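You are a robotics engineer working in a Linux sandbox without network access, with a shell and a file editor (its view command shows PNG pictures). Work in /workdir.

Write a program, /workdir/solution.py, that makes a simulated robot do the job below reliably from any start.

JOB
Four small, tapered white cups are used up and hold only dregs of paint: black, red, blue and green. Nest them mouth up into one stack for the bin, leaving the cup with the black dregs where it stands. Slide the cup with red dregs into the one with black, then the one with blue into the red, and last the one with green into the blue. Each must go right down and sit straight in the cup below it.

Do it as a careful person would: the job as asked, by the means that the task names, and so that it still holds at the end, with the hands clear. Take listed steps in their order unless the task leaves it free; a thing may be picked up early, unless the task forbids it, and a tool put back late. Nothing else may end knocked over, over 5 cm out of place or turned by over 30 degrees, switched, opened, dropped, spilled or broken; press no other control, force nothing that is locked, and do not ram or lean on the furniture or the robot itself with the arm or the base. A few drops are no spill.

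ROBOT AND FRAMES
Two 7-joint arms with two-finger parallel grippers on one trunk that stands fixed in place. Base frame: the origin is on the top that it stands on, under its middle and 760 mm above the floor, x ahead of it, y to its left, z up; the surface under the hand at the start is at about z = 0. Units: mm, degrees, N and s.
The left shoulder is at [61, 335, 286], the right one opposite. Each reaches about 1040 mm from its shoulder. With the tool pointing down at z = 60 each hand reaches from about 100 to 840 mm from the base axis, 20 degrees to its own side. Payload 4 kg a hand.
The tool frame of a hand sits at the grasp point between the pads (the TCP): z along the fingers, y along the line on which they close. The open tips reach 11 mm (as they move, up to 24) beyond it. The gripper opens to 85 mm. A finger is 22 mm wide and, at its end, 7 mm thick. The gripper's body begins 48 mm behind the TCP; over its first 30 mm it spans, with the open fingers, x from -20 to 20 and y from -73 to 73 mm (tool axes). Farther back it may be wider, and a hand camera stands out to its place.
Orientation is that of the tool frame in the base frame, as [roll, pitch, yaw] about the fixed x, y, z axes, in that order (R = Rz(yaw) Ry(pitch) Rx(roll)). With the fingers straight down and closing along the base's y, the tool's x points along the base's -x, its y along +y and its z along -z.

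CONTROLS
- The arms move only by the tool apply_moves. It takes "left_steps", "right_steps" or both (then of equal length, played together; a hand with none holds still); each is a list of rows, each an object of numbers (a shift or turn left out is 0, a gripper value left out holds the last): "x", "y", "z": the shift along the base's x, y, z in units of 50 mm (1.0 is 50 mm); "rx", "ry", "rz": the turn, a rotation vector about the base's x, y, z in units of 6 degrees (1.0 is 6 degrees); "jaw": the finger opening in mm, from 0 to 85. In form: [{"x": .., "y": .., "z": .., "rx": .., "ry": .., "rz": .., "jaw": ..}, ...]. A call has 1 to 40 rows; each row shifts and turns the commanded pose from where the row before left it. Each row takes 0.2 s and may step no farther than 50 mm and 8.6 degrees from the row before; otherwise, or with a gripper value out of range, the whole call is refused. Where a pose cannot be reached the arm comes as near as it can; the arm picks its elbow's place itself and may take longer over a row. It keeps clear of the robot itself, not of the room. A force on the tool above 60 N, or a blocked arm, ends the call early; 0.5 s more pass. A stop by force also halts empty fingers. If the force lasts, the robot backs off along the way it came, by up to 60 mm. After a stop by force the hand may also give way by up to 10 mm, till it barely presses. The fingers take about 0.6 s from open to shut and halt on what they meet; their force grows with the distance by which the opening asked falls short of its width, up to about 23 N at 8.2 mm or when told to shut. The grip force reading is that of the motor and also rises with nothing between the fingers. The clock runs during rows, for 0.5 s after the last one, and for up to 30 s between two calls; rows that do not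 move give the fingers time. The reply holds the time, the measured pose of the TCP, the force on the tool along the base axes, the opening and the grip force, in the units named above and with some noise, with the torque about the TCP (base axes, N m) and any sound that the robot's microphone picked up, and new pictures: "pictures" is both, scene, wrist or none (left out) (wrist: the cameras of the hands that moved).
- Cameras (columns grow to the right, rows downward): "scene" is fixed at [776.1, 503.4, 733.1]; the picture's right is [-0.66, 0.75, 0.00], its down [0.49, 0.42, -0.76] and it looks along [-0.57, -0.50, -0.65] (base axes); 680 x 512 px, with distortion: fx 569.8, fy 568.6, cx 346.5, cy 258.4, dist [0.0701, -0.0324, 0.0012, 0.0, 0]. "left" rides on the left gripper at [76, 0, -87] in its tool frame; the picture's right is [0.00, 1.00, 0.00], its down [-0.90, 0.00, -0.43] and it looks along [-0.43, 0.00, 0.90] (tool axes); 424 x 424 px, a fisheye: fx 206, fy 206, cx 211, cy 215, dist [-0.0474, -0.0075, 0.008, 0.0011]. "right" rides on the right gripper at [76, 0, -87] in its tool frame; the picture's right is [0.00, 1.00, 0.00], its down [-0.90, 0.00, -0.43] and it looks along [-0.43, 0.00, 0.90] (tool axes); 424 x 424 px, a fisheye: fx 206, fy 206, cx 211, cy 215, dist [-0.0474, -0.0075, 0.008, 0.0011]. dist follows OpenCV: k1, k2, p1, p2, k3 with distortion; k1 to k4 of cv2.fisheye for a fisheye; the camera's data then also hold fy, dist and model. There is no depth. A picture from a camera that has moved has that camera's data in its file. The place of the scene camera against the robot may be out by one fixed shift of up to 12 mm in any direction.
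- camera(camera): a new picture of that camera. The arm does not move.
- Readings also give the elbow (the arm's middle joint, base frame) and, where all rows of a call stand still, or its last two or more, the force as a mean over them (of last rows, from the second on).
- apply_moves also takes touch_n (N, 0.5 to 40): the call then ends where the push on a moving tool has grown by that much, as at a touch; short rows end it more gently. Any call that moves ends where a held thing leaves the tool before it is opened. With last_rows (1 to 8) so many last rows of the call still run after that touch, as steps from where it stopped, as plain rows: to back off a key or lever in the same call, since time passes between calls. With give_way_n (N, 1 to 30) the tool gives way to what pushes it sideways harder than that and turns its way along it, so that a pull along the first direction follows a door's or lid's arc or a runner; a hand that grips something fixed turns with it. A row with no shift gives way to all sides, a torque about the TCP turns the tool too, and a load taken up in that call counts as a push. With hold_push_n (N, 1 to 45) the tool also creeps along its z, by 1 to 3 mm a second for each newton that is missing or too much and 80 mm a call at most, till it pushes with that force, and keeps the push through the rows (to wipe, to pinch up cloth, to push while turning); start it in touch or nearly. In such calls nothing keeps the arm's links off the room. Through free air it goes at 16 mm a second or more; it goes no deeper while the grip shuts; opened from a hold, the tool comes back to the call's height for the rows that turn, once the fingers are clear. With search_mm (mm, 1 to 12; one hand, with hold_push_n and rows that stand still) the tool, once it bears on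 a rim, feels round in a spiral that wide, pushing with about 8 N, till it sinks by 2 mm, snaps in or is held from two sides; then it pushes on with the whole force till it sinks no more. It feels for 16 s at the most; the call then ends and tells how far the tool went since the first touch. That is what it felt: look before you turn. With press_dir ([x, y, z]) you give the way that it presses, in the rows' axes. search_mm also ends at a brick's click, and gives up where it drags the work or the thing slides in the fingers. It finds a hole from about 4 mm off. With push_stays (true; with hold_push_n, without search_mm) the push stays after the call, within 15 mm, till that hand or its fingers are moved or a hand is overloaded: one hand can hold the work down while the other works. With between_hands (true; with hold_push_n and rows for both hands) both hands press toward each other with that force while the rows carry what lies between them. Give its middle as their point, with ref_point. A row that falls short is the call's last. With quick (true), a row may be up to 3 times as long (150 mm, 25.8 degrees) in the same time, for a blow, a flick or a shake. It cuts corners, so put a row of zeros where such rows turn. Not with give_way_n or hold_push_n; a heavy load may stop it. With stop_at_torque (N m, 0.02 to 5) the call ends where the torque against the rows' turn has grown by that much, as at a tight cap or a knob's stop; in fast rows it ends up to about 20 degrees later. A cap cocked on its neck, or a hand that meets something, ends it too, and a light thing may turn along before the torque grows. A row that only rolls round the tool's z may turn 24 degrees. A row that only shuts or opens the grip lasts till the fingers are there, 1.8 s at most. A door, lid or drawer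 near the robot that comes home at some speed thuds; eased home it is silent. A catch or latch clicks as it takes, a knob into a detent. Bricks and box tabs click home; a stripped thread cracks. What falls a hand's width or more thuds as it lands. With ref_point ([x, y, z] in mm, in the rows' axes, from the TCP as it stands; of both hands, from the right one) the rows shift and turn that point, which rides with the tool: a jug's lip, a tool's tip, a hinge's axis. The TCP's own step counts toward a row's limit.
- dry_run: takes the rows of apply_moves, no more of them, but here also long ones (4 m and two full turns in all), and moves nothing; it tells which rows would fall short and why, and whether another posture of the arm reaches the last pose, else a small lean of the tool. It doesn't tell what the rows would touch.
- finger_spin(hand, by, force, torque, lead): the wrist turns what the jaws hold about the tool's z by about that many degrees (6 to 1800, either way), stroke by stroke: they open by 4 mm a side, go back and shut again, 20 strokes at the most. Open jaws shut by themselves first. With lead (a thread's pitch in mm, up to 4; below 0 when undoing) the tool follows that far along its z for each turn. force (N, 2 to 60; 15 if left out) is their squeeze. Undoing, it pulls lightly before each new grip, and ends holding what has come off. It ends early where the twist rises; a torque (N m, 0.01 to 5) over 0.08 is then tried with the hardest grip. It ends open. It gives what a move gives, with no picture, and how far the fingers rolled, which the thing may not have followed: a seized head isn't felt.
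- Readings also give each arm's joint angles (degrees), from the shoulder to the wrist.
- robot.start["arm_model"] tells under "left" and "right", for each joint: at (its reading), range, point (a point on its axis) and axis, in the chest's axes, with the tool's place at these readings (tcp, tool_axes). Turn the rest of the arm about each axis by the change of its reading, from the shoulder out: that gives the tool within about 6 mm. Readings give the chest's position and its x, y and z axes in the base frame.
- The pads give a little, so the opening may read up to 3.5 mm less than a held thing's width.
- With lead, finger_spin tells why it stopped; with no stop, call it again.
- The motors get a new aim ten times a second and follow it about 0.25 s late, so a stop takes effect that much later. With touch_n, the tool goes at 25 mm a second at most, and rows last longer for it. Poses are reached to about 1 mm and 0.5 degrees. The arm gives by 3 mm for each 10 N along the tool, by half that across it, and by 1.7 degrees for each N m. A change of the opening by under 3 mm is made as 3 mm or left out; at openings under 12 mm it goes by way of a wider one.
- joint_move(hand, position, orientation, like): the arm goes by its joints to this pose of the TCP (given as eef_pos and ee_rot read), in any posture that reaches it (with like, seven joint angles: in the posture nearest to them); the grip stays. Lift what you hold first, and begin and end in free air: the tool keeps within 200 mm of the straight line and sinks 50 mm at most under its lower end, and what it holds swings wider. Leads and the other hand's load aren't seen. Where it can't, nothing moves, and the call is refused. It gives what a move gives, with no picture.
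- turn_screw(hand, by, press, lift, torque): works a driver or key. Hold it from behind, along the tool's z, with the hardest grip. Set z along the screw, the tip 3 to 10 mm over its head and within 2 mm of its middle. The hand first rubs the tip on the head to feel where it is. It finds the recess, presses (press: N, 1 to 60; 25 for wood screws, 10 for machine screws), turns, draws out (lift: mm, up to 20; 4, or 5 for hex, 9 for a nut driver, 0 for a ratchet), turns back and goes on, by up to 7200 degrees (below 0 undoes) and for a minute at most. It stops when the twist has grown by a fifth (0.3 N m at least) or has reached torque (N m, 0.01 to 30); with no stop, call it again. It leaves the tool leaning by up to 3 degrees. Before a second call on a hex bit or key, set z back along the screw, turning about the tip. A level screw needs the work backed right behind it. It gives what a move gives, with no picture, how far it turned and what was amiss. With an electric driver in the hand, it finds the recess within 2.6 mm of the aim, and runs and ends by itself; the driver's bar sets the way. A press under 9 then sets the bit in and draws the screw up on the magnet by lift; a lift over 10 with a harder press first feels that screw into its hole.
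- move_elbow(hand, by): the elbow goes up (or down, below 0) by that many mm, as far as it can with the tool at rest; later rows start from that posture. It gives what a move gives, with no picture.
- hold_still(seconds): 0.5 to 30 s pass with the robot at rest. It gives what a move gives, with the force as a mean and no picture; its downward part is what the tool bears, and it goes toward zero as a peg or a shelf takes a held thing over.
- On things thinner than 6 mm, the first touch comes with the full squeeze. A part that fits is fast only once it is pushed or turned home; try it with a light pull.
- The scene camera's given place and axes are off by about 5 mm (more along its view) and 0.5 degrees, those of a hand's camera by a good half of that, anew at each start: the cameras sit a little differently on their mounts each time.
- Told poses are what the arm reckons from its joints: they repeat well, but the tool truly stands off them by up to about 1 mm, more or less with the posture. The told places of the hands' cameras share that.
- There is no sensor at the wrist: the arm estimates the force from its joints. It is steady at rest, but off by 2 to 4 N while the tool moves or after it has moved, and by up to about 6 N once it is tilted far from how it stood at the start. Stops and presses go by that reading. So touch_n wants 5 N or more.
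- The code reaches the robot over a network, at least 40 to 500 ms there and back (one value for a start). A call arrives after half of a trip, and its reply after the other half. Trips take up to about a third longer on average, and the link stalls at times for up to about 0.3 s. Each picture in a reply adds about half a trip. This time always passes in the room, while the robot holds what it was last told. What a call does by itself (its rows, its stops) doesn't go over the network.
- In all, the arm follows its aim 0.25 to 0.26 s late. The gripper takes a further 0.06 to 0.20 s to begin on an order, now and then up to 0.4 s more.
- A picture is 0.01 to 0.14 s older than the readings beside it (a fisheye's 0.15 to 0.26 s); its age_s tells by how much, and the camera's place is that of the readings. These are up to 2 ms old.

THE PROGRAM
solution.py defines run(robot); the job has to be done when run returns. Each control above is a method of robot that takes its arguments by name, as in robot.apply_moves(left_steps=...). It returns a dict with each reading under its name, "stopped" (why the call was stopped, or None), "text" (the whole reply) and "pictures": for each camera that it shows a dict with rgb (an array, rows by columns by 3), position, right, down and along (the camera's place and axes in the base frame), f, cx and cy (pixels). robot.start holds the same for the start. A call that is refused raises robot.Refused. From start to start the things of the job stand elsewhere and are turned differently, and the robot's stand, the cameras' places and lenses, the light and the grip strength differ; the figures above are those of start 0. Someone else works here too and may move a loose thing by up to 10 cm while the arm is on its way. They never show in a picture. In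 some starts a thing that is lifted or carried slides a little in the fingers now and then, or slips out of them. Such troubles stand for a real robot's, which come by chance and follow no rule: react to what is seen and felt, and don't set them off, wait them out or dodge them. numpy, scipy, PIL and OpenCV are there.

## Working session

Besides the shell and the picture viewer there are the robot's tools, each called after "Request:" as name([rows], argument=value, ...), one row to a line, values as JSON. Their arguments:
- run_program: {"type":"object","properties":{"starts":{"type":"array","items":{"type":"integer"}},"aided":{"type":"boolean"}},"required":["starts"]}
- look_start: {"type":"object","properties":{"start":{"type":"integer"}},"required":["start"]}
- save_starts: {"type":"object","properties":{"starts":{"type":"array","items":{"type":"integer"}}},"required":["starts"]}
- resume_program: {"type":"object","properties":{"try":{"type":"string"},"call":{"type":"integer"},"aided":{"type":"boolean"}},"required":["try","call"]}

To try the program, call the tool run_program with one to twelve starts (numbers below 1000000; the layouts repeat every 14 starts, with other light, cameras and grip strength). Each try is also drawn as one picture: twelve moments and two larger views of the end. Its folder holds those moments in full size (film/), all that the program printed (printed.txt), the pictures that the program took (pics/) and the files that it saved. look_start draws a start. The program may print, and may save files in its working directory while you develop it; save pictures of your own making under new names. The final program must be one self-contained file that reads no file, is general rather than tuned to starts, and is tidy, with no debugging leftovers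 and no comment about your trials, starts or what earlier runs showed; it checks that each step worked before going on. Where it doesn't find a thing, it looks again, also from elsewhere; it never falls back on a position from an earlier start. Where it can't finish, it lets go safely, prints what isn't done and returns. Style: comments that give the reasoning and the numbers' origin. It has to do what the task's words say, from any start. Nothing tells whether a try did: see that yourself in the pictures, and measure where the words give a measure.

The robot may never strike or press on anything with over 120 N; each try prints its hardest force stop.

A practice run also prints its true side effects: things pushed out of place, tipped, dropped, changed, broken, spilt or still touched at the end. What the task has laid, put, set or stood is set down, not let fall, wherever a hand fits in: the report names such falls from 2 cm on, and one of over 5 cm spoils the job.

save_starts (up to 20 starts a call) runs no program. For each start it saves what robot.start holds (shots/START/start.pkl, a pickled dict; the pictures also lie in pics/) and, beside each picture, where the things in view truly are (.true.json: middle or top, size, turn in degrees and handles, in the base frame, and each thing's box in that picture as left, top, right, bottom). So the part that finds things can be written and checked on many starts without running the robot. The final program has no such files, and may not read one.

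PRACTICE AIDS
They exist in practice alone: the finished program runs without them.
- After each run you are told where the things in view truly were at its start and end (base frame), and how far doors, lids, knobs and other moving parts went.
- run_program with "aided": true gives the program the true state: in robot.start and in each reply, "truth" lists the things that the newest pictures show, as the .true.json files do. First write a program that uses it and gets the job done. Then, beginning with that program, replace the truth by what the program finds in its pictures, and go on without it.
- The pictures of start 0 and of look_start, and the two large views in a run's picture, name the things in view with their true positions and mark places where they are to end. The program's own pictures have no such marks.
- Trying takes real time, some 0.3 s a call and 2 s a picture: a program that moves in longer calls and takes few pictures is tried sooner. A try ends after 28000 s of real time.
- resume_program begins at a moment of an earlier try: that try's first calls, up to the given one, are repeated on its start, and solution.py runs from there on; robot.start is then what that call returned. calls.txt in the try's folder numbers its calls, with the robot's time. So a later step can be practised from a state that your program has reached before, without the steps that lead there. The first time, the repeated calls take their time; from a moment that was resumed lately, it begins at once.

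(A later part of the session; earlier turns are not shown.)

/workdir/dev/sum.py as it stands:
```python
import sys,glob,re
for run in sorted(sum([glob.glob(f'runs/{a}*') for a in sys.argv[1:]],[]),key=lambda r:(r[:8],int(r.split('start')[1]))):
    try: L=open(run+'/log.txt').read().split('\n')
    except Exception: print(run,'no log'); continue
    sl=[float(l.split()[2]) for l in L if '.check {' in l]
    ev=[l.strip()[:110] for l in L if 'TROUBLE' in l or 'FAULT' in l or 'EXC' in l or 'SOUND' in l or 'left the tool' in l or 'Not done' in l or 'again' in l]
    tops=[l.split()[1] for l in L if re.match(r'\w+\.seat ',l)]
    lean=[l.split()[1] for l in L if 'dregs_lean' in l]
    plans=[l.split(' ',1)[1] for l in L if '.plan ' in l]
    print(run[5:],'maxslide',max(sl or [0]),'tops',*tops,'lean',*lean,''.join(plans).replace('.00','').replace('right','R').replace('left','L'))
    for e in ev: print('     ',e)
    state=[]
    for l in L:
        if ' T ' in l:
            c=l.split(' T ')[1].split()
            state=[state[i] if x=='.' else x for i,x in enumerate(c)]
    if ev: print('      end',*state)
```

Request:
run_program(starts=[40,41,42,43,44,45,46,47,48,49,50,51], aided=true)

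```text
start 40: the program ran to its end; ended at 95 s after 71 calls; force stops 0; side effects: none; picture: runs/015_start40/film.png
truly, at the start (base frame, mm): small cup middle [239.0, -76.0, 29.0], turned -86.0 degrees; black paint cup middle [221.0, 40.0, 29.0], turned -103.0 degrees; small cup middle [220.0, 180.0, 29.0], turned -90.0 degrees; small cup middle [146.0, 107.0, 29.0], turned -172.0 degrees; white paint cup middle [590.0, 480.0, 59.0], turned -90.0 degrees; gold stirring stick middle [460.0, 22.0, 92.0], turned -145.0 degrees; hair dryer middle [359.0, 407.0, 24.0], turned -50.0 degrees; spray bottle trigger middle [688.0, 695.0, 225.0], turned to -0.0 degrees (shut 0.0, open 20.0); gold paint cup middle [474.0, 32.0, 69.0], turned -90.0 degrees; hair dryer switch middle [388.0, 383.0, 25.0], slid to -0.0 (shut 0.0, open 20.0); hair dryer cord middle [699.0, 379.0, 17.0]; riser block middle [377.0, -74.0, 12.0], turned -91.0 degrees; nozzle cap middle [597.0, -199.0, 154.0], turned -90.0 degrees; sponge middle [555.0, 635.0, 16.0]; gold paint flip lid middle [473.0, -290.0, 98.0], turned to -0.0 degrees (shut 0.0, open 150.0); flip-top cap middle [473.0, -290.0, 88.0], turned -168.0 degrees
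truly, at the end (base frame, mm): small cup middle [221.0, 41.0, 55.0], turned -85.0 degrees; black paint cup middle [221.0, 41.0, 29.0], turned -104.0 degrees; small cup middle [221.0, 41.0, 82.0], turned -95.0 degrees; small cup middle [221.0, 40.0, 108.0], turned -175.0 degrees; gold stirring stick middle [460.0, 22.0, 92.0], turned -145.0 degrees; hair dryer middle [359.0, 407.0, 24.0], turned -50.0 degrees; hair dryer switch middle [388.0, 383.0, 25.0], slid to -0.0 (shut 0.0, open 20.0); riser block middle [377.0, -74.0, 12.0], turned -91.0 degrees; riser block middle [377.0, 173.0, 12.0], turned -94.0 degrees; gold paint cup middle [474.0, 32.0, 69.0], turned -90.0 degrees; white paint cup middle [590.0, 480.0, 59.0], turned -90.0 degrees; canvas middle [500.0, 50.0, 31.0], turned -90.0 degrees; spray bottle trigger middle [688.0, 695.0, 225.0], turned to -0.0 degrees (shut 0.0, open 20.0); sponge middle [555.0, 635.0, 16.0]; hair dryer cord middle [699.0, 379.0, 17.0]; absorbent pad middle [556.0, 51.0, 1.0], its own corners [[279.0, 324.0, 1.0], [273.0, -215.0, 1.0], [833.0, -221.0, 1.0], [839.0, 318.0, 1.0]], 100% lying open
truly, parts that move: spray bottle trigger turns from 0 (shut) to 20 (open) degrees: -0 at the start, -0 to -0 on the way, -0 at the end; hair dryer switch slides from 0 (shut) to 20 (open) mm: -0 at the start, -0 to -0 on the way, -0 at the end; gold paint flip lid turns from 0 (shut) to 150 (open) degrees: -0 at the start, -0 to -0 on the way, -0 at the end

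start 41: the program ran to its end; ended at 99 s after 71 calls; force stops 0; side effects: none; picture: runs/015_start41/film.png
truly, at the start (base frame, mm): small cup middle [230.0, -130.0, 29.0], turned -90.0 degrees; black paint cup middle [176.0, -15.0, 29.0], turned 153.0 degrees; small cup middle [220.0, 130.0, 29.0], turned -90.0 degrees; small cup middle [143.0, 66.0, 29.0], turned -18.0 degrees; nozzle cap middle [597.0, -249.0, 154.0], turned -90.0 degrees; gold paint flip lid middle [473.0, -340.0, 98.0], turned to -0.0 degrees (shut 0.0, open 150.0); flip-top cap middle [473.0, -340.0, 88.0], turned -168.0 degrees; screw cap middle [433.0, -414.0, 133.0], turned -162.0 degrees; gold stirring stick middle [460.0, -27.0, 92.0], turned -145.0 degrees; gold paint cup middle [474.0, -18.0, 69.0], turned -90.0 degrees; squeeze bottle middle [597.0, -248.0, 69.0], turned -90.0 degrees; riser block middle [377.0, -124.0, 12.0], turned -91.0 degrees; metallic gold paint bottle middle [473.0, -340.0, 46.0], turned -168.0 degrees; silicone oil bottle middle [433.0, -414.0, 70.0], turned -162.0 degrees; riser block middle [377.0, 123.0, 12.0], turned -94.0 degrees; canvas middle [500.0, 0.0, 31.0], turned -90.0 degrees
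truly, at the end (base frame, mm): small cup middle [180.0, -15.0, 55.0], turned -89.0 degrees; black paint cup middle [180.0, -15.0, 29.0], turned 149.0 degrees; small cup middle [180.0, -15.0, 81.0], turned -93.0 degrees; small cup middle [180.0, -15.0, 107.0], turned -20.0 degrees; hair dryer middle [359.0, 357.0, 24.0], turned -50.0 degrees; hair dryer switch middle [387.0, 333.0, 25.0], slid to -0.0 (shut 0.0, open 20.0); white paint cup middle [590.0, 430.0, 59.0], turned -90.0 degrees; gold stirring stick middle [460.0, -27.0, 92.0], turned -145.0 degrees; riser block middle [377.0, -124.0, 12.0], turned -91.0 degrees; riser block middle [377.0, 123.0, 12.0], turned -94.0 degrees; gold paint cup middle [474.0, -18.0, 69.0], turned -90.0 degrees; sponge middle [555.0, 585.0, 16.0]; canvas middle [500.0, 0.0, 31.0], turned -90.0 degrees; paper towel middle [285.0, 603.0, 1.0], its own corners [[207.0, 650.0, 0.0], [207.0, 650.0, 1.0], [346.0, 669.0, 1.0], [346.0, 669.0, 0.0]], 54% lying open; hair dryer cord middle [699.0, 329.0, 17.0]
truly, parts that move: gold paint flip lid turns from 0 (shut) to 150 (open) degrees: -0 at the start, -0 to -0 on the way, -0 at the end; hair dryer switch slides from 0 (shut) to 20 (open) mm: -0 at the start, -0 to -0 on the way, -0 at the end

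start 42: the program ran to its end; ended at 103 s after 73 calls; force stops 0; side effects: none; picture: runs/015_start42/film.png
truly, at the start (base frame, mm): small cup middle [230.0, -80.0, 29.0], turned -90.0 degrees; black paint cup middle [202.0, 78.0, 29.0], turned 3.0 degrees; small cup middle [220.0, 180.0, 29.0], turned -90.0 degrees; small cup middle [130.0, 120.0, 29.0], turned -90.0 degrees; gold stirring stick middle [460.0, 22.0, 92.0], turned -145.0 degrees; hair dryer middle [359.0, 407.0, 24.0], turned -50.0 degrees; gold paint cup middle [474.0, 32.0, 69.0], turned -90.0 degrees; white paint cup middle [590.0, 480.0, 59.0], turned -90.0 degrees; riser block middle [377.0, 173.0, 12.0], turned -94.0 degrees; nozzle cap middle [597.0, -199.0, 154.0], turned -90.0 degrees; riser block middle [377.0, -74.0, 12.0], turned -91.0 degrees; canvas middle [500.0, 50.0, 31.0], turned -90.0 degrees; gold paint flip lid middle [473.0, -290.0, 98.0], turned to -0.0 degrees (shut 0.0, open 150.0); flip-top cap middle [473.0, -290.0, 88.0], turned -168.0 degrees; screw cap middle [433.0, -364.0, 133.0], turned -162.0 degrees; hair dryer cord middle [699.0, 379.0, 17.0]
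truly, at the end (base frame, mm): small cup middle [203.0, 78.0, 56.0], turned -83.0 degrees; black paint cup middle [203.0, 78.0, 29.0], turned 4.0 degrees; small cup middle [203.0, 77.0, 82.0], turned -84.0 degrees; small cup middle [203.0, 77.0, 109.0], turned -94.0 degrees; hair dryer middle [359.0, 407.0, 24.0], turned -50.0 degrees; hair dryer switch middle [388.0, 383.0, 25.0], slid to -0.0 (shut 0.0, open 20.0); gold stirring stick middle [460.0, 22.0, 92.0], turned -145.0 degrees; riser block middle [377.0, 173.0, 12.0], turned -94.0 degrees; white paint cup middle [590.0, 480.0, 59.0], turned -90.0 degrees; gold paint cup middle [474.0, 32.0, 69.0], turned -90.0 degrees; canvas middle [500.0, 50.0, 31.0], turned -90.0 degrees; spray bottle trigger middle [688.0, 695.0, 225.0], turned to -0.0 degrees (shut 0.0, open 20.0); sponge middle [555.0, 635.0, 16.0]; hair dryer cord middle [699.0, 379.0, 17.0]; paper towel middle [285.0, 653.0, 1.0], its own corners [[208.0, 700.0, 0.0], [208.0, 700.0, 1.0], [346.0, 719.0, 1.0], [346.0, 719.0, 0.0]], 54% lying open
truly, parts that move: gold paint flip lid turns from 0 (shut) to 150 (open) degrees: -0 at the start, -0 to -0 on the way, -0 at the end; spray bottle trigger turns from 0 (shut) to 20 (open) degrees: -0 at the start, -0 to -0 on the way, -0 at the end; hair dryer switch slides from 0 (shut) to 20 (open) mm: -0 at the start, -0 to -0 on the way, -0 at the end

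start 43: the program ran to its end; ended at 120 s after 71 calls; force stops 0; side effects: none; picture: runs/015_start43/film.png
truly, at the start (base frame, mm): small cup middle [216.0, -122.0, 29.0], turned 38.0 degrees; black paint cup middle [166.0, -3.0, 29.0], turned 172.0 degrees; small cup middle [200.0, 176.0, 29.0], turned 91.0 degrees; small cup middle [103.0, 78.0, 29.0], turned -157.0 degrees; gold stirring stick middle [460.0, -28.0, 92.0], turned -145.0 degrees; nozzle cap middle [597.0, -249.0, 154.0], turned -90.0 degrees; gold paint cup middle [474.0, -18.0, 69.0], turned -90.0 degrees; gold paint flip lid middle [473.0, -340.0, 98.0], turned to -0.0 degrees (shut 0.0, open 150.0); white paint cup middle [590.0, 430.0, 59.0], turned -90.0 degrees; flip-top cap middle [473.0, -340.0, 88.0], turned -168.0 degrees; riser block middle [377.0, -124.0, 12.0], turned -91.0 degrees; hair dryer middle [359.0, 357.0, 24.0], turned -50.0 degrees; hair dryer switch middle [388.0, 333.0, 25.0], slid to -0.0 (shut 0.0, open 20.0); squeeze bottle middle [597.0, -249.0, 69.0], turned -90.0 degrees; canvas middle [500.0, 0.0, 31.0], turned -90.0 degrees; screw cap middle [433.0, -414.0, 133.0], turned -162.0 degrees
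truly, at the end (base frame, mm): small cup middle [170.0, -1.0, 55.0], turned 43.0 degrees; black paint cup middle [170.0, -1.0, 29.0], turned 172.0 degrees; small cup middle [170.0, -1.0, 81.0], turned 91.0 degrees; small cup middle [169.0, -1.0, 108.0], turned -156.0 degrees; hair dryer middle [359.0, 357.0, 24.0], turned -50.0 degrees; hair dryer switch middle [388.0, 333.0, 25.0], slid to -0.0 (shut 0.0, open 20.0); white paint cup middle [590.0, 430.0, 59.0], turned -90.0 degrees; gold stirring stick middle [460.0, -28.0, 92.0], turned -145.0 degrees; riser block middle [377.0, 123.0, 12.0], turned -94.0 degrees; gold paint cup middle [474.0, -18.0, 69.0], turned -90.0 degrees; spray bottle trigger middle [688.0, 645.0, 225.0], turned to -0.0 degrees (shut 0.0, open 20.0); sponge middle [555.0, 585.0, 16.0]; paper towel middle [285.0, 603.0, 1.0], its own corners [[208.0, 650.0, 0.0], [208.0, 650.0, 1.0], [346.0, 669.0, 1.0], [346.0, 669.0, 0.0]], 54% lying open; canvas middle [500.0, 0.0, 31.0], turned -90.0 degrees; hair dryer cord middle [699.0, 329.0, 17.0]
truly, parts that move: gold paint flip lid turns from 0 (shut) to 150 (open) degrees: -0 at the start, -0 to -0 on the way, -0 at the end; hair dryer switch slides from 0 (shut) to 20 (open) mm: -0 at the start, -0 to -0 on the way, -0 at the end; spray bottle trigger turns from 0 (shut) to 20 (open) degrees: -0 at the start, -0 to -0 on the way, -0 at the end

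start 44: the program ran to its end; ended at 104 s after 71 calls; force stops 0; side effects: none; picture: runs/015_start44/film.png
truly, at the start (base frame, mm): small cup middle [237.0, -144.0, 29.0], turned 176.0 degrees; black paint cup middle [198.0, -3.0, 29.0], turned 104.0 degrees; small cup middle [197.0, 142.0, 29.0], turned -171.0 degrees; small cup middle [102.0, 80.0, 29.0], turned 31.0 degrees; gold stirring stick middle [460.0, -28.0, 92.0], turned -145.0 degrees; nozzle cap middle [597.0, -249.0, 154.0], turned -90.0 degrees; gold paint cup middle [474.0, -18.0, 69.0], turned -90.0 degrees; gold paint flip lid middle [473.0, -340.0, 98.0], turned to -0.0 degrees (shut 0.0, open 150.0); flip-top cap middle [473.0, -340.0, 88.0], turned -168.0 degrees; canvas middle [500.0, 0.0, 31.0], turned -90.0 degrees; squeeze bottle middle [597.0, -249.0, 69.0], turned -90.0 degrees; screw cap middle [433.0, -414.0, 133.0], turned -162.0 degrees; metallic gold paint bottle middle [473.0, -340.0, 46.0], turned -168.0 degrees; absorbent pad middle [556.0, 1.0, 1.0], its own corners [[279.0, 274.0, 1.0], [273.0, -265.0, 1.0], [833.0, -271.0, 1.0], [839.0, 268.0, 1.0]], 100% lying open; silicone oil bottle middle [433.0, -414.0, 70.0], turned -162.0 degrees; hair dryer switch middle [388.0, 333.0, 25.0], slid to -0.0 (shut 0.0, open 20.0)
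truly, at the end (base frame, mm): small cup middle [199.0, -2.0, 55.0], turned 174.0 degrees; black paint cup middle [199.0, -2.0, 29.0], turned 103.0 degrees; small cup middle [199.0, -2.0, 81.0], turned -168.0 degrees; small cup middle [199.0, -2.0, 108.0], turned 31.0 degrees; hair dryer middle [359.0, 357.0, 24.0], turned -50.0 degrees; hair dryer switch middle [388.0, 333.0, 25.0], slid to -0.0 (shut 0.0, open 20.0); gold stirring stick middle [460.0, -28.0, 92.0], turned -145.0 degrees; white paint cup middle [590.0, 430.0, 59.0], turned -90.0 degrees; gold paint cup middle [474.0, -18.0, 69.0], turned -90.0 degrees; spray bottle trigger middle [688.0, 645.0, 225.0], turned to -0.0 degrees (shut 0.0, open 20.0); canvas middle [500.0, 0.0, 31.0], turned -90.0 degrees; sponge middle [555.0, 585.0, 16.0]; paper towel middle [285.0, 603.0, 1.0], its own corners [[208.0, 650.0, 0.0], [208.0, 650.0, 1.0], [346.0, 669.0, 1.0], [346.0, 669.0, 0.0]], 54% lying open; hair dryer cord middle [699.0, 329.0, 17.0]
truly, parts that move: gold paint flip lid turns from 0 (shut) to 150 (open) degrees: -0 at the start, -0 to -0 on the way, -0 at the end; hair dryer switch slides from 0 (shut) to 20 (open) mm: -0 at the start, -0 to -0 on the way, -0 at the end; spray bottle trigger turns from 0 (shut) to 20 (open) degrees: -0 at the start, -0 to -0 on the way, -0 at the end

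start 45: the program ran to its end; ended at 99 s after 73 calls; force stops 0; side effects: none; picture: runs/015_start45/film.png
truly, at the start (base frame, mm): small cup middle [229.0, -149.0, 29.0], turned -15.0 degrees; black paint cup middle [195.0, 3.0, 29.0], turned -37.0 degrees; small cup middle [216.0, 139.0, 29.0], turned -36.0 degrees; small cup middle [102.0, 37.0, 29.0], turned -56.0 degrees; nozzle cap middle [597.0, -249.0, 154.0], turned -90.0 degrees; gold paint flip lid middle [473.0, -340.0, 98.0], turned to -0.0 degrees (shut 0.0, open 150.0); flip-top cap middle [473.0, -340.0, 88.0], turned -168.0 degrees; screw cap middle [433.0, -414.0, 133.0], turned -162.0 degrees; squeeze bottle middle [597.0, -249.0, 69.0], turned -90.0 degrees; metallic gold paint bottle middle [473.0, -340.0, 46.0], turned -168.0 degrees; gold stirring stick middle [460.0, -28.0, 92.0], turned -145.0 degrees; silicone oil bottle middle [433.0, -414.0, 70.0], turned -162.0 degrees; gold paint cup middle [474.0, -18.0, 69.0], turned -90.0 degrees; screw cap middle [610.0, -520.0, 213.0], turned -110.0 degrees; jar lid middle [703.0, -321.0, 68.0], turned -152.0 degrees; riser block middle [377.0, -124.0, 12.0], turned -91.0 degrees
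truly, at the end (base frame, mm): small cup middle [199.0, 5.0, 55.0], turned -14.0 degrees; black paint cup middle [199.0, 5.0, 29.0], turned -40.0 degrees; small cup middle [199.0, 5.0, 80.0], turned -36.0 degrees; small cup middle [199.0, 5.0, 106.0], turned -66.0 degrees; hair dryer middle [359.0, 357.0, 24.0], turned -50.0 degrees; hair dryer switch middle [388.0, 333.0, 25.0], slid to -0.0 (shut 0.0, open 20.0); gold stirring stick middle [460.0, -28.0, 92.0], turned -145.0 degrees; white paint cup middle [590.0, 430.0, 59.0], turned -90.0 degrees; riser block middle [377.0, 123.0, 12.0], turned -94.0 degrees; riser block middle [377.0, -124.0, 12.0], turned -91.0 degrees; gold paint cup middle [474.0, -18.0, 69.0], turned -90.0 degrees; spray bottle trigger middle [688.0, 645.0, 225.0], turned to -0.0 degrees (shut 0.0, open 20.0); canvas middle [500.0, 0.0, 31.0], turned -90.0 degrees; sponge middle [555.0, 585.0, 16.0]; paper towel middle [285.0, 603.0, 1.0], its own corners [[208.0, 650.0, 0.0], [208.0, 650.0, 1.0], [346.0, 669.0, 1.0], [346.0, 669.0, 0.0]], 54% lying open; hair dryer cord middle [699.0, 329.0, 17.0]
truly, parts that move: gold paint flip lid turns from 0 (shut) to 150 (open) degrees: -0 at the start, -0 to -0 on the way, -0 at the end; hair dryer switch slides from 0 (shut) to 20 (open) mm: -0 at the start, -0 to -0 on the way, -0 at the end; spray bottle trigger turns from 0 (shut) to 20 (open) degrees: -0 at the start, -0 to -0 on the way, -0 at the end

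start 46: the program ran to its end; ended at 100 s after 71 calls; force stops 0; side effects: none; picture: runs/015_start46/film.png
truly, at the start (base frame, mm): small cup middle [222.0, -100.0, 29.0], turned -135.0 degrees; black paint cup middle [220.0, 0.0, 29.0], turned -90.0 degrees; small cup middle [207.0, 145.0, 29.0], turned 95.0 degrees; small cup middle [139.0, 26.0, 29.0], turned 93.0 degrees; nozzle cap middle [597.0, -249.0, 154.0], turned -90.0 degrees; gold stirring stick middle [460.0, -28.0, 92.0], turned -145.0 degrees; gold paint flip lid middle [473.0, -340.0, 98.0], turned to -0.0 degrees (shut 0.0, open 150.0); flip-top cap middle [473.0, -340.0, 88.0], turned -168.0 degrees; gold paint cup middle [474.0, -18.0, 69.0], turned -90.0 degrees; screw cap middle [433.0, -414.0, 133.0], turned -162.0 degrees; riser block middle [377.0, -124.0, 12.0], turned -91.0 degrees; squeeze bottle middle [597.0, -249.0, 69.0], turned -90.0 degrees; metallic gold paint bottle middle [473.0, -340.0, 46.0], turned -168.0 degrees; canvas middle [500.0, 0.0, 31.0], turned -90.0 degrees; hair dryer switch middle [388.0, 333.0, 25.0], slid to -0.0 (shut 0.0, open 20.0); silicone oil bottle middle [433.0, -414.0, 70.0], turned -162.0 degrees
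truly, at the end (base frame, mm): small cup middle [222.0, 0.0, 56.0], turned -151.0 degrees; black paint cup middle [222.0, 0.0, 29.0], turned -88.0 degrees; small cup middle [222.0, 0.0, 82.0], turned 98.0 degrees; small cup middle [222.0, 0.0, 109.0], turned 82.0 degrees; gold stirring stick middle [460.0, -28.0, 92.0], turned -145.0 degrees; hair dryer middle [359.0, 357.0, 24.0], turned -50.0 degrees; hair dryer switch middle [388.0, 333.0, 25.0], slid to -0.0 (shut 0.0, open 20.0); riser block middle [377.0, 123.0, 12.0], turned -94.0 degrees; riser block middle [377.0, -124.0, 12.0], turned -91.0 degrees; white paint cup middle [590.0, 430.0, 59.0], turned -90.0 degrees; gold paint cup middle [474.0, -18.0, 69.0], turned -90.0 degrees; canvas middle [500.0, 0.0, 31.0], turned -90.0 degrees; spray bottle trigger middle [688.0, 645.0, 225.0], turned to -0.0 degrees (shut 0.0, open 20.0); sponge middle [555.0, 585.0, 16.0]; paper towel middle [285.0, 603.0, 1.0], its own corners [[208.0, 650.0, 0.0], [208.0, 650.0, 1.0], [346.0, 669.0, 1.0], [346.0, 669.0, 0.0]], 54% lying open; hair dryer cord middle [699.0, 329.0, 17.0]
truly, parts that move: gold paint flip lid turns from 0 (shut) to 150 (open) degrees: -0 at the start, -0 to -0 on the way, -0 at the end; hair dryer switch slides from 0 (shut) to 20 (open) mm: -0 at the start, -0 to -0 on the way, -0 at the end; spray bottle trigger turns from 0 (shut) to 20 (open) degrees: -0 at the start, -0 to -0 on the way, -0 at the end

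start 47: the program ran to its end; ended at 117 s after 71 calls; force stops 0; side effects: none; picture: runs/015_start47/film.png
truly, at the start (base frame, mm): small cup middle [230.0, -130.0, 29.0], turned -90.0 degrees; black paint cup middle [202.0, 38.0, 29.0], turned 95.0 degrees; small cup middle [238.0, 162.0, 29.0], turned -95.0 degrees; small cup middle [122.0, 55.0, 29.0], turned 112.0 degrees; gold stirring stick middle [460.0, -28.0, 92.0], turned -145.0 degrees; nozzle cap middle [597.0, -249.0, 154.0], turned -90.0 degrees; gold paint cup middle [474.0, -18.0, 69.0], turned -90.0 degrees; gold paint flip lid middle [473.0, -340.0, 98.0], turned to -0.0 degrees (shut 0.0, open 150.0); flip-top cap middle [473.0, -340.0, 88.0], turned -168.0 degrees; riser block middle [377.0, -124.0, 12.0], turned -91.0 degrees; squeeze bottle middle [597.0, -249.0, 69.0], turned -90.0 degrees; canvas middle [500.0, 0.0, 31.0], turned -90.0 degrees; screw cap middle [433.0, -414.0, 133.0], turned -162.0 degrees; metallic gold paint bottle middle [473.0, -340.0, 46.0], turned -168.0 degrees; hair dryer switch middle [388.0, 333.0, 25.0], slid to -0.0 (shut 0.0, open 20.0); hair dryer middle [359.0, 357.0, 24.0], turned -50.0 degrees
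truly, at the end (base frame, mm): small cup middle [205.0, 41.0, 55.0], turned -93.0 degrees; black paint cup middle [205.0, 41.0, 29.0], turned 91.0 degrees; small cup middle [205.0, 41.0, 81.0], turned -98.0 degrees; small cup middle [205.0, 41.0, 107.0], turned 102.0 degrees; hair dryer middle [359.0, 357.0, 24.0], turned -50.0 degrees; hair dryer switch middle [388.0, 333.0, 25.0], slid to -0.0 (shut 0.0, open 20.0); riser block middle [377.0, 123.0, 12.0], turned -94.0 degrees; gold stirring stick middle [460.0, -28.0, 92.0], turned -145.0 degrees; white paint cup middle [590.0, 430.0, 59.0], turned -90.0 degrees; gold paint cup middle [474.0, -18.0, 69.0], turned -90.0 degrees; riser block middle [377.0, -124.0, 12.0], turned -91.0 degrees; canvas middle [500.0, 0.0, 31.0], turned -90.0 degrees; sponge middle [555.0, 585.0, 16.0]; paper towel middle [285.0, 603.0, 1.0], its own corners [[208.0, 650.0, 0.0], [208.0, 650.0, 1.0], [346.0, 669.0, 1.0], [346.0, 669.0, 0.0]], 54% lying open; hair dryer cord middle [699.0, 329.0, 17.0]
truly, parts that move: gold paint flip lid turns from 0 (shut) to 150 (open) degrees: -0 at the start, -0 to -0 on the way, -0 at the end; hair dryer switch slides from 0 (shut) to 20 (open) mm: -0 at the start, -0 to -0 on the way, -0 at the end

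start 48: the program ran to its end; ended at 107 s after 73 calls; force stops 0; side effects: none; picture: runs/015_start48/film.png
truly, at the start (base frame, mm): small cup middle [230.0, -80.0, 29.0], turned -90.0 degrees; black paint cup middle [206.0, 76.0, 29.0], turned 141.0 degrees; small cup middle [235.0, 201.0, 29.0], turned 171.0 degrees; small cup middle [130.0, 120.0, 29.0], turned -90.0 degrees; gold stirring stick middle [460.0, 23.0, 92.0], turned -145.0 degrees; gold paint cup middle [474.0, 32.0, 69.0], turned -90.0 degrees; canvas middle [500.0, 50.0, 31.0], turned -90.0 degrees; nozzle cap middle [597.0, -199.0, 154.0], turned -90.0 degrees; white paint cup middle [590.0, 480.0, 59.0], turned -90.0 degrees; gold paint flip lid middle [473.0, -290.0, 98.0], turned to -0.0 degrees (shut 0.0, open 150.0); flip-top cap middle [473.0, -290.0, 88.0], turned -168.0 degrees; hair dryer middle [359.0, 407.0, 24.0], turned -50.0 degrees; hair dryer switch middle [387.0, 383.0, 25.0], slid to -0.0 (shut 0.0, open 20.0); squeeze bottle middle [597.0, -198.0, 69.0], turned -90.0 degrees; riser block middle [377.0, 173.0, 12.0], turned -94.0 degrees; screw cap middle [433.0, -364.0, 133.0], turned -162.0 degrees
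truly, at the end (base frame, mm): small cup middle [207.0, 78.0, 55.0], turned -83.0 degrees; black paint cup middle [207.0, 78.0, 29.0], turned 144.0 degrees; small cup middle [207.0, 78.0, 81.0], turned 174.0 degrees; small cup middle [207.0, 78.0, 108.0], turned -92.0 degrees; hair dryer middle [359.0, 407.0, 24.0], turned -50.0 degrees; hair dryer switch middle [387.0, 383.0, 25.0], slid to -0.0 (shut 0.0, open 20.0); gold stirring stick middle [460.0, 23.0, 92.0], turned -145.0 degrees; riser block middle [377.0, 173.0, 12.0], turned -94.0 degrees; white paint cup middle [590.0, 480.0, 59.0], turned -90.0 degrees; gold paint cup middle [474.0, 32.0, 69.0], turned -90.0 degrees; canvas middle [500.0, 50.0, 31.0], turned -90.0 degrees; spray bottle trigger middle [687.0, 696.0, 225.0], turned to -0.0 degrees (shut 0.0, open 20.0); sponge middle [555.0, 635.0, 16.0]; hair dryer cord middle [699.0, 379.0, 17.0]; paper towel middle [285.0, 653.0, 1.0], its own corners [[207.0, 700.0, 0.0], [207.0, 700.0, 1.0], [346.0, 719.0, 1.0], [346.0, 719.0, 0.0]], 54% lying open; riser block middle [624.0, 174.0, 12.0], turned -85.0 degrees
truly, parts that move: gold paint flip lid turns from 0 (shut) to 150 (open) degrees: -0 at the start, -0 to -0 on the way, -0 at the end; hair dryer switch slides from 0 (shut) to 20 (open) mm: -0 at the start, -0 to -0 on the way, -0 at the end; spray bottle trigger turns from 0 (shut) to 20 (open) degrees: -0 at the start, -0 to -0 on the way, -0 at the end

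start 49: the program ran to its end; ended at 99 s after 71 calls; force stops 0; side effects: none; picture: runs/015_start49/film.png
truly, at the start (base frame, mm): small cup middle [224.0, -98.0, 29.0], turned 36.0 degrees; black paint cup middle [220.0, 50.0, 29.0], turned -90.0 degrees; small cup middle [186.0, 189.0, 29.0], turned -139.0 degrees; small cup middle [115.0, 74.0, 29.0], turned -93.0 degrees; hair dryer middle [359.0, 407.0, 24.0], turned -50.0 degrees; white paint cup middle [590.0, 480.0, 59.0], turned -90.0 degrees; hair dryer switch middle [388.0, 383.0, 25.0], slid to -0.0 (shut 0.0, open 20.0); gold stirring stick middle [460.0, 22.0, 92.0], turned -145.0 degrees; gold paint cup middle [474.0, 32.0, 69.0], turned -90.0 degrees; nozzle cap middle [597.0, -199.0, 154.0], turned -90.0 degrees; riser block middle [377.0, -74.0, 12.0], turned -91.0 degrees; gold paint flip lid middle [473.0, -290.0, 98.0], turned to -0.0 degrees (shut 0.0, open 150.0); flip-top cap middle [473.0, -290.0, 88.0], turned -168.0 degrees; sponge middle [555.0, 635.0, 16.0]; spray bottle trigger middle [688.0, 695.0, 225.0], turned to -0.0 degrees (shut 0.0, open 20.0); hair dryer cord middle [699.0, 379.0, 17.0]
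truly, at the end (base frame, mm): small cup middle [220.0, 47.0, 55.0], turned 32.0 degrees; black paint cup middle [220.0, 47.0, 29.0], turned -92.0 degrees; small cup middle [220.0, 47.0, 81.0], turned -142.0 degrees; small cup middle [220.0, 47.0, 107.0], turned -92.0 degrees; gold stirring stick middle [460.0, 22.0, 92.0], turned -145.0 degrees; hair dryer middle [359.0, 407.0, 24.0], turned -50.0 degrees; hair dryer switch middle [388.0, 383.0, 25.0], slid to -0.0 (shut 0.0, open 20.0); riser block middle [377.0, -74.0, 12.0], turned -91.0 degrees; riser block middle [377.0, 173.0, 12.0], turned -94.0 degrees; gold paint cup middle [474.0, 32.0, 69.0], turned -90.0 degrees; white paint cup middle [590.0, 480.0, 59.0], turned -90.0 degrees; canvas middle [500.0, 50.0, 31.0], turned -90.0 degrees; spray bottle trigger middle [688.0, 695.0, 225.0], turned to -0.0 degrees (shut 0.0, open 20.0); sponge middle [555.0, 635.0, 16.0]; hair dryer cord middle [699.0, 379.0, 17.0]; absorbent pad middle [556.0, 51.0, 1.0], its own corners [[279.0, 324.0, 1.0], [273.0, -215.0, 1.0], [833.0, -221.0, 1.0], [839.0, 318.0, 1.0]], 100% lying open
truly, parts that move: hair dryer switch slides from 0 (shut) to 20 (open) mm: -0 at the start, -0 to -0 on the way, -0 at the end; gold paint flip lid turns from 0 (shut) to 150 (open) degrees: -0 at the start, -0 to -0 on the way, -0 at the end; spray bottle trigger turns from 0 (shut) to 20 (open) degrees: -0 at the start, -0 to -0 on the way, -0 at the end

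start 50: the program ran to its end; ended at 114 s after 73 calls; force stops 0; side effects: none; picture: runs/015_start50/film.png
truly, at the start (base frame, mm): small cup middle [229.0, -104.0, 29.0], turned 82.0 degrees; black paint cup middle [186.0, -2.0, 29.0], turned 175.0 degrees; small cup middle [193.0, 153.0, 29.0], turned -42.0 degrees; small cup middle [99.0, 22.0, 29.0], turned -3.0 degrees; nozzle cap middle [597.0, -249.0, 154.0], turned -90.0 degrees; gold paint flip lid middle [473.0, -340.0, 98.0], turned to -0.0 degrees (shut 0.0, open 150.0); flip-top cap middle [473.0, -340.0, 88.0], turned -168.0 degrees; squeeze bottle middle [597.0, -249.0, 69.0], turned -90.0 degrees; screw cap middle [433.0, -414.0, 133.0], turned -162.0 degrees; gold stirring stick middle [460.0, -28.0, 92.0], turned -145.0 degrees; metallic gold paint bottle middle [473.0, -340.0, 46.0], turned -168.0 degrees; gold paint cup middle [474.0, -18.0, 69.0], turned -90.0 degrees; jar lid middle [703.0, -321.0, 68.0], turned -152.0 degrees; hair dryer switch middle [388.0, 333.0, 25.0], slid to -0.0 (shut 0.0, open 20.0); silicone oil bottle middle [433.0, -414.0, 70.0], turned -162.0 degrees; canvas middle [500.0, 0.0, 31.0], turned -90.0 degrees
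truly, at the end (base frame, mm): small cup middle [190.0, -2.0, 55.0], turned 98.0 degrees; black paint cup middle [190.0, -2.0, 29.0], turned 175.0 degrees; small cup middle [190.0, -2.0, 82.0], turned -46.0 degrees; small cup middle [190.0, -2.0, 109.0], turned -4.0 degrees; hair dryer middle [359.0, 357.0, 24.0], turned -50.0 degrees; hair dryer switch middle [388.0, 333.0, 25.0], slid to -0.0 (shut 0.0, open 20.0); white paint cup middle [590.0, 430.0, 59.0], turned -90.0 degrees; gold stirring stick middle [460.0, -28.0, 92.0], turned -145.0 degrees; riser block middle [377.0, -124.0, 12.0], turned -91.0 degrees; gold paint cup middle [474.0, -18.0, 69.0], turned -90.0 degrees; spray bottle trigger middle [688.0, 645.0, 225.0], turned to -0.0 degrees (shut 0.0, open 20.0); sponge middle [555.0, 585.0, 16.0]; canvas middle [500.0, 0.0, 31.0], turned -90.0 degrees; paper towel middle [285.0, 603.0, 1.0], its own corners [[208.0, 650.0, 0.0], [208.0, 650.0, 1.0], [346.0, 669.0, 1.0], [346.0, 669.0, 0.0]], 54% lying open; hair dryer cord middle [699.0, 329.0, 17.0]
truly, parts that move: gold paint flip lid turns from 0 (shut) to 150 (open) degrees: -0 at the start, -0 to -0 on the way, -0 at the end; hair dryer switch slides from 0 (shut) to 20 (open) mm: -0 at the start, -0 to -0 on the way, -0 at the end; spray bottle trigger turns from 0 (shut) to 20 (open) degrees: -0 at the start, -0 to -0 on the way, -0 at the end

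start 51: the program ran to its end; ended at 109 s after 71 calls; force stops 0; side effects: none; picture: runs/015_start51/film.png
truly, at the start (base frame, mm): small cup middle [230.0, -130.0, 29.0], turned -90.0 degrees; black paint cup middle [233.0, 3.0, 29.0], turned -135.0 degrees; small cup middle [192.0, 145.0, 29.0], turned 117.0 degrees; small cup middle [134.0, 39.0, 29.0], turned 40.0 degrees; nozzle cap middle [597.0, -249.0, 154.0], turned -90.0 degrees; gold stirring stick middle [460.0, -28.0, 92.0], turned -145.0 degrees; gold paint flip lid middle [473.0, -340.0, 98.0], turned to -0.0 degrees (shut 0.0, open 150.0); gold paint cup middle [474.0, -18.0, 69.0], turned -90.0 degrees; flip-top cap middle [473.0, -340.0, 88.0], turned -168.0 degrees; riser block middle [377.0, -124.0, 12.0], turned -91.0 degrees; screw cap middle [433.0, -414.0, 133.0], turned -162.0 degrees; squeeze bottle middle [597.0, -249.0, 69.0], turned -90.0 degrees; canvas middle [500.0, 0.0, 31.0], turned -90.0 degrees; metallic gold paint bottle middle [473.0, -340.0, 46.0], turned -168.0 degrees; hair dryer switch middle [388.0, 333.0, 25.0], slid to -0.0 (shut 0.0, open 20.0); riser block middle [624.0, -124.0, 12.0], turned -88.0 degrees
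truly, at the end (base frame, mm): small cup middle [235.0, 3.0, 56.0], turned -95.0 degrees; black paint cup middle [235.0, 3.0, 29.0], turned -133.0 degrees; small cup middle [235.0, 3.0, 82.0], turned 117.0 degrees; small cup middle [235.0, 3.0, 108.0], turned 45.0 degrees; gold stirring stick middle [460.0, -28.0, 92.0], turned -145.0 degrees; hair dryer middle [359.0, 357.0, 24.0], turned -50.0 degrees; hair dryer switch middle [388.0, 333.0, 25.0], slid to -0.0 (shut 0.0, open 20.0); gold paint cup middle [474.0, -18.0, 69.0], turned -90.0 degrees; riser block middle [377.0, -124.0, 12.0], turned -91.0 degrees; white paint cup middle [590.0, 430.0, 59.0], turned -90.0 degrees; canvas middle [500.0, 0.0, 31.0], turned -90.0 degrees; spray bottle trigger middle [688.0, 645.0, 225.0], turned to -0.0 degrees (shut 0.0, open 20.0); sponge middle [555.0, 585.0, 16.0]; paper towel middle [285.0, 603.0, 1.0], its own corners [[208.0, 650.0, 0.0], [208.0, 650.0, 1.0], [346.0, 669.0, 1.0], [346.0, 669.0, 0.0]], 54% lying open; absorbent pad middle [556.0, 1.0, 1.0], its own corners [[279.0, 274.0, 1.0], [273.0, -265.0, 1.0], [833.0, -271.0, 1.0], [839.0, 268.0, 1.0]], 100% lying open; hair dryer cord middle [699.0, 329.0, 17.0]
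truly, parts that move: gold paint flip lid turns from 0 (shut) to 150 (open) degrees: -0 at the start, -0 to -0 on the way, -0 at the end; hair dryer switch slides from 0 (shut) to 20 (open) mm: -0 at the start, -0 to -0 on the way, -0 at the end; spray bottle trigger turns from 0 (shut) to 20 (open) degrees: -0 at the start, -0 to -0 on the way, -0 at the end
```

```bash
cd /workdir && python3 dev/sum.py 015
```

```text
015_start40 maxslide 1.34 tops lean 0.27 0.28 0.47 (red (R 1 0))(blue (R 1 0))(green (R -1 0))
015_start41 maxslide 1.24 tops lean 0.11 0.31 0.51 (red (R -1 0))(blue (R 1 0))(green (R -1 0))
015_start42 maxslide 1.72 tops lean 0.69 0.84 0.34 (red (R 1 0))(blue (R -1 0))(green (R -1 0))
015_start43 maxslide 0.82 tops lean 0.62 0.52 0.13 (red (R -1 0))(blue (R 1 0))(green (R -1 0))
015_start44 maxslide 0.51 tops lean 0.14 0.67 0.28 (red (R -1 0))(blue (R 1 0))(green (R -1 0))
015_start45 maxslide 0.68 tops lean 0.13 0.16 0.27 (red (R -1 0))(blue (R -1 0))(green (R -1 10))
015_start46 maxslide 0.79 tops lean 0.25 0.18 0.17 (red (R 1 20))(blue (R 1 0))(green (R -1 10))
015_start47 maxslide 0.63 tops lean 0.08 0.36 0.23 (red (R -1 0))(blue (R -1 0))(green (R -1 10))
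015_start48 maxslide 4.91 tops lean 0.16 0.63 1.01 (red (R 1 0))(blue (R -1 0))(green (R -1 0))
015_start49 maxslide 1.37 tops lean 0.39 0.67 0.74 (red (R -1 0))(blue (R 1 0))(green (R -1 0))
015_start50 maxslide 0.58 tops lean 0.91 0.50 0.41 (red (R -1 -10))(blue (R 1 0))(green (R 1 0))
015_start51 maxslide 0.96 tops lean 0.12 0.30 0.44 (red (R -1 0))(blue (R 1 0))(green (R -1 0))
```

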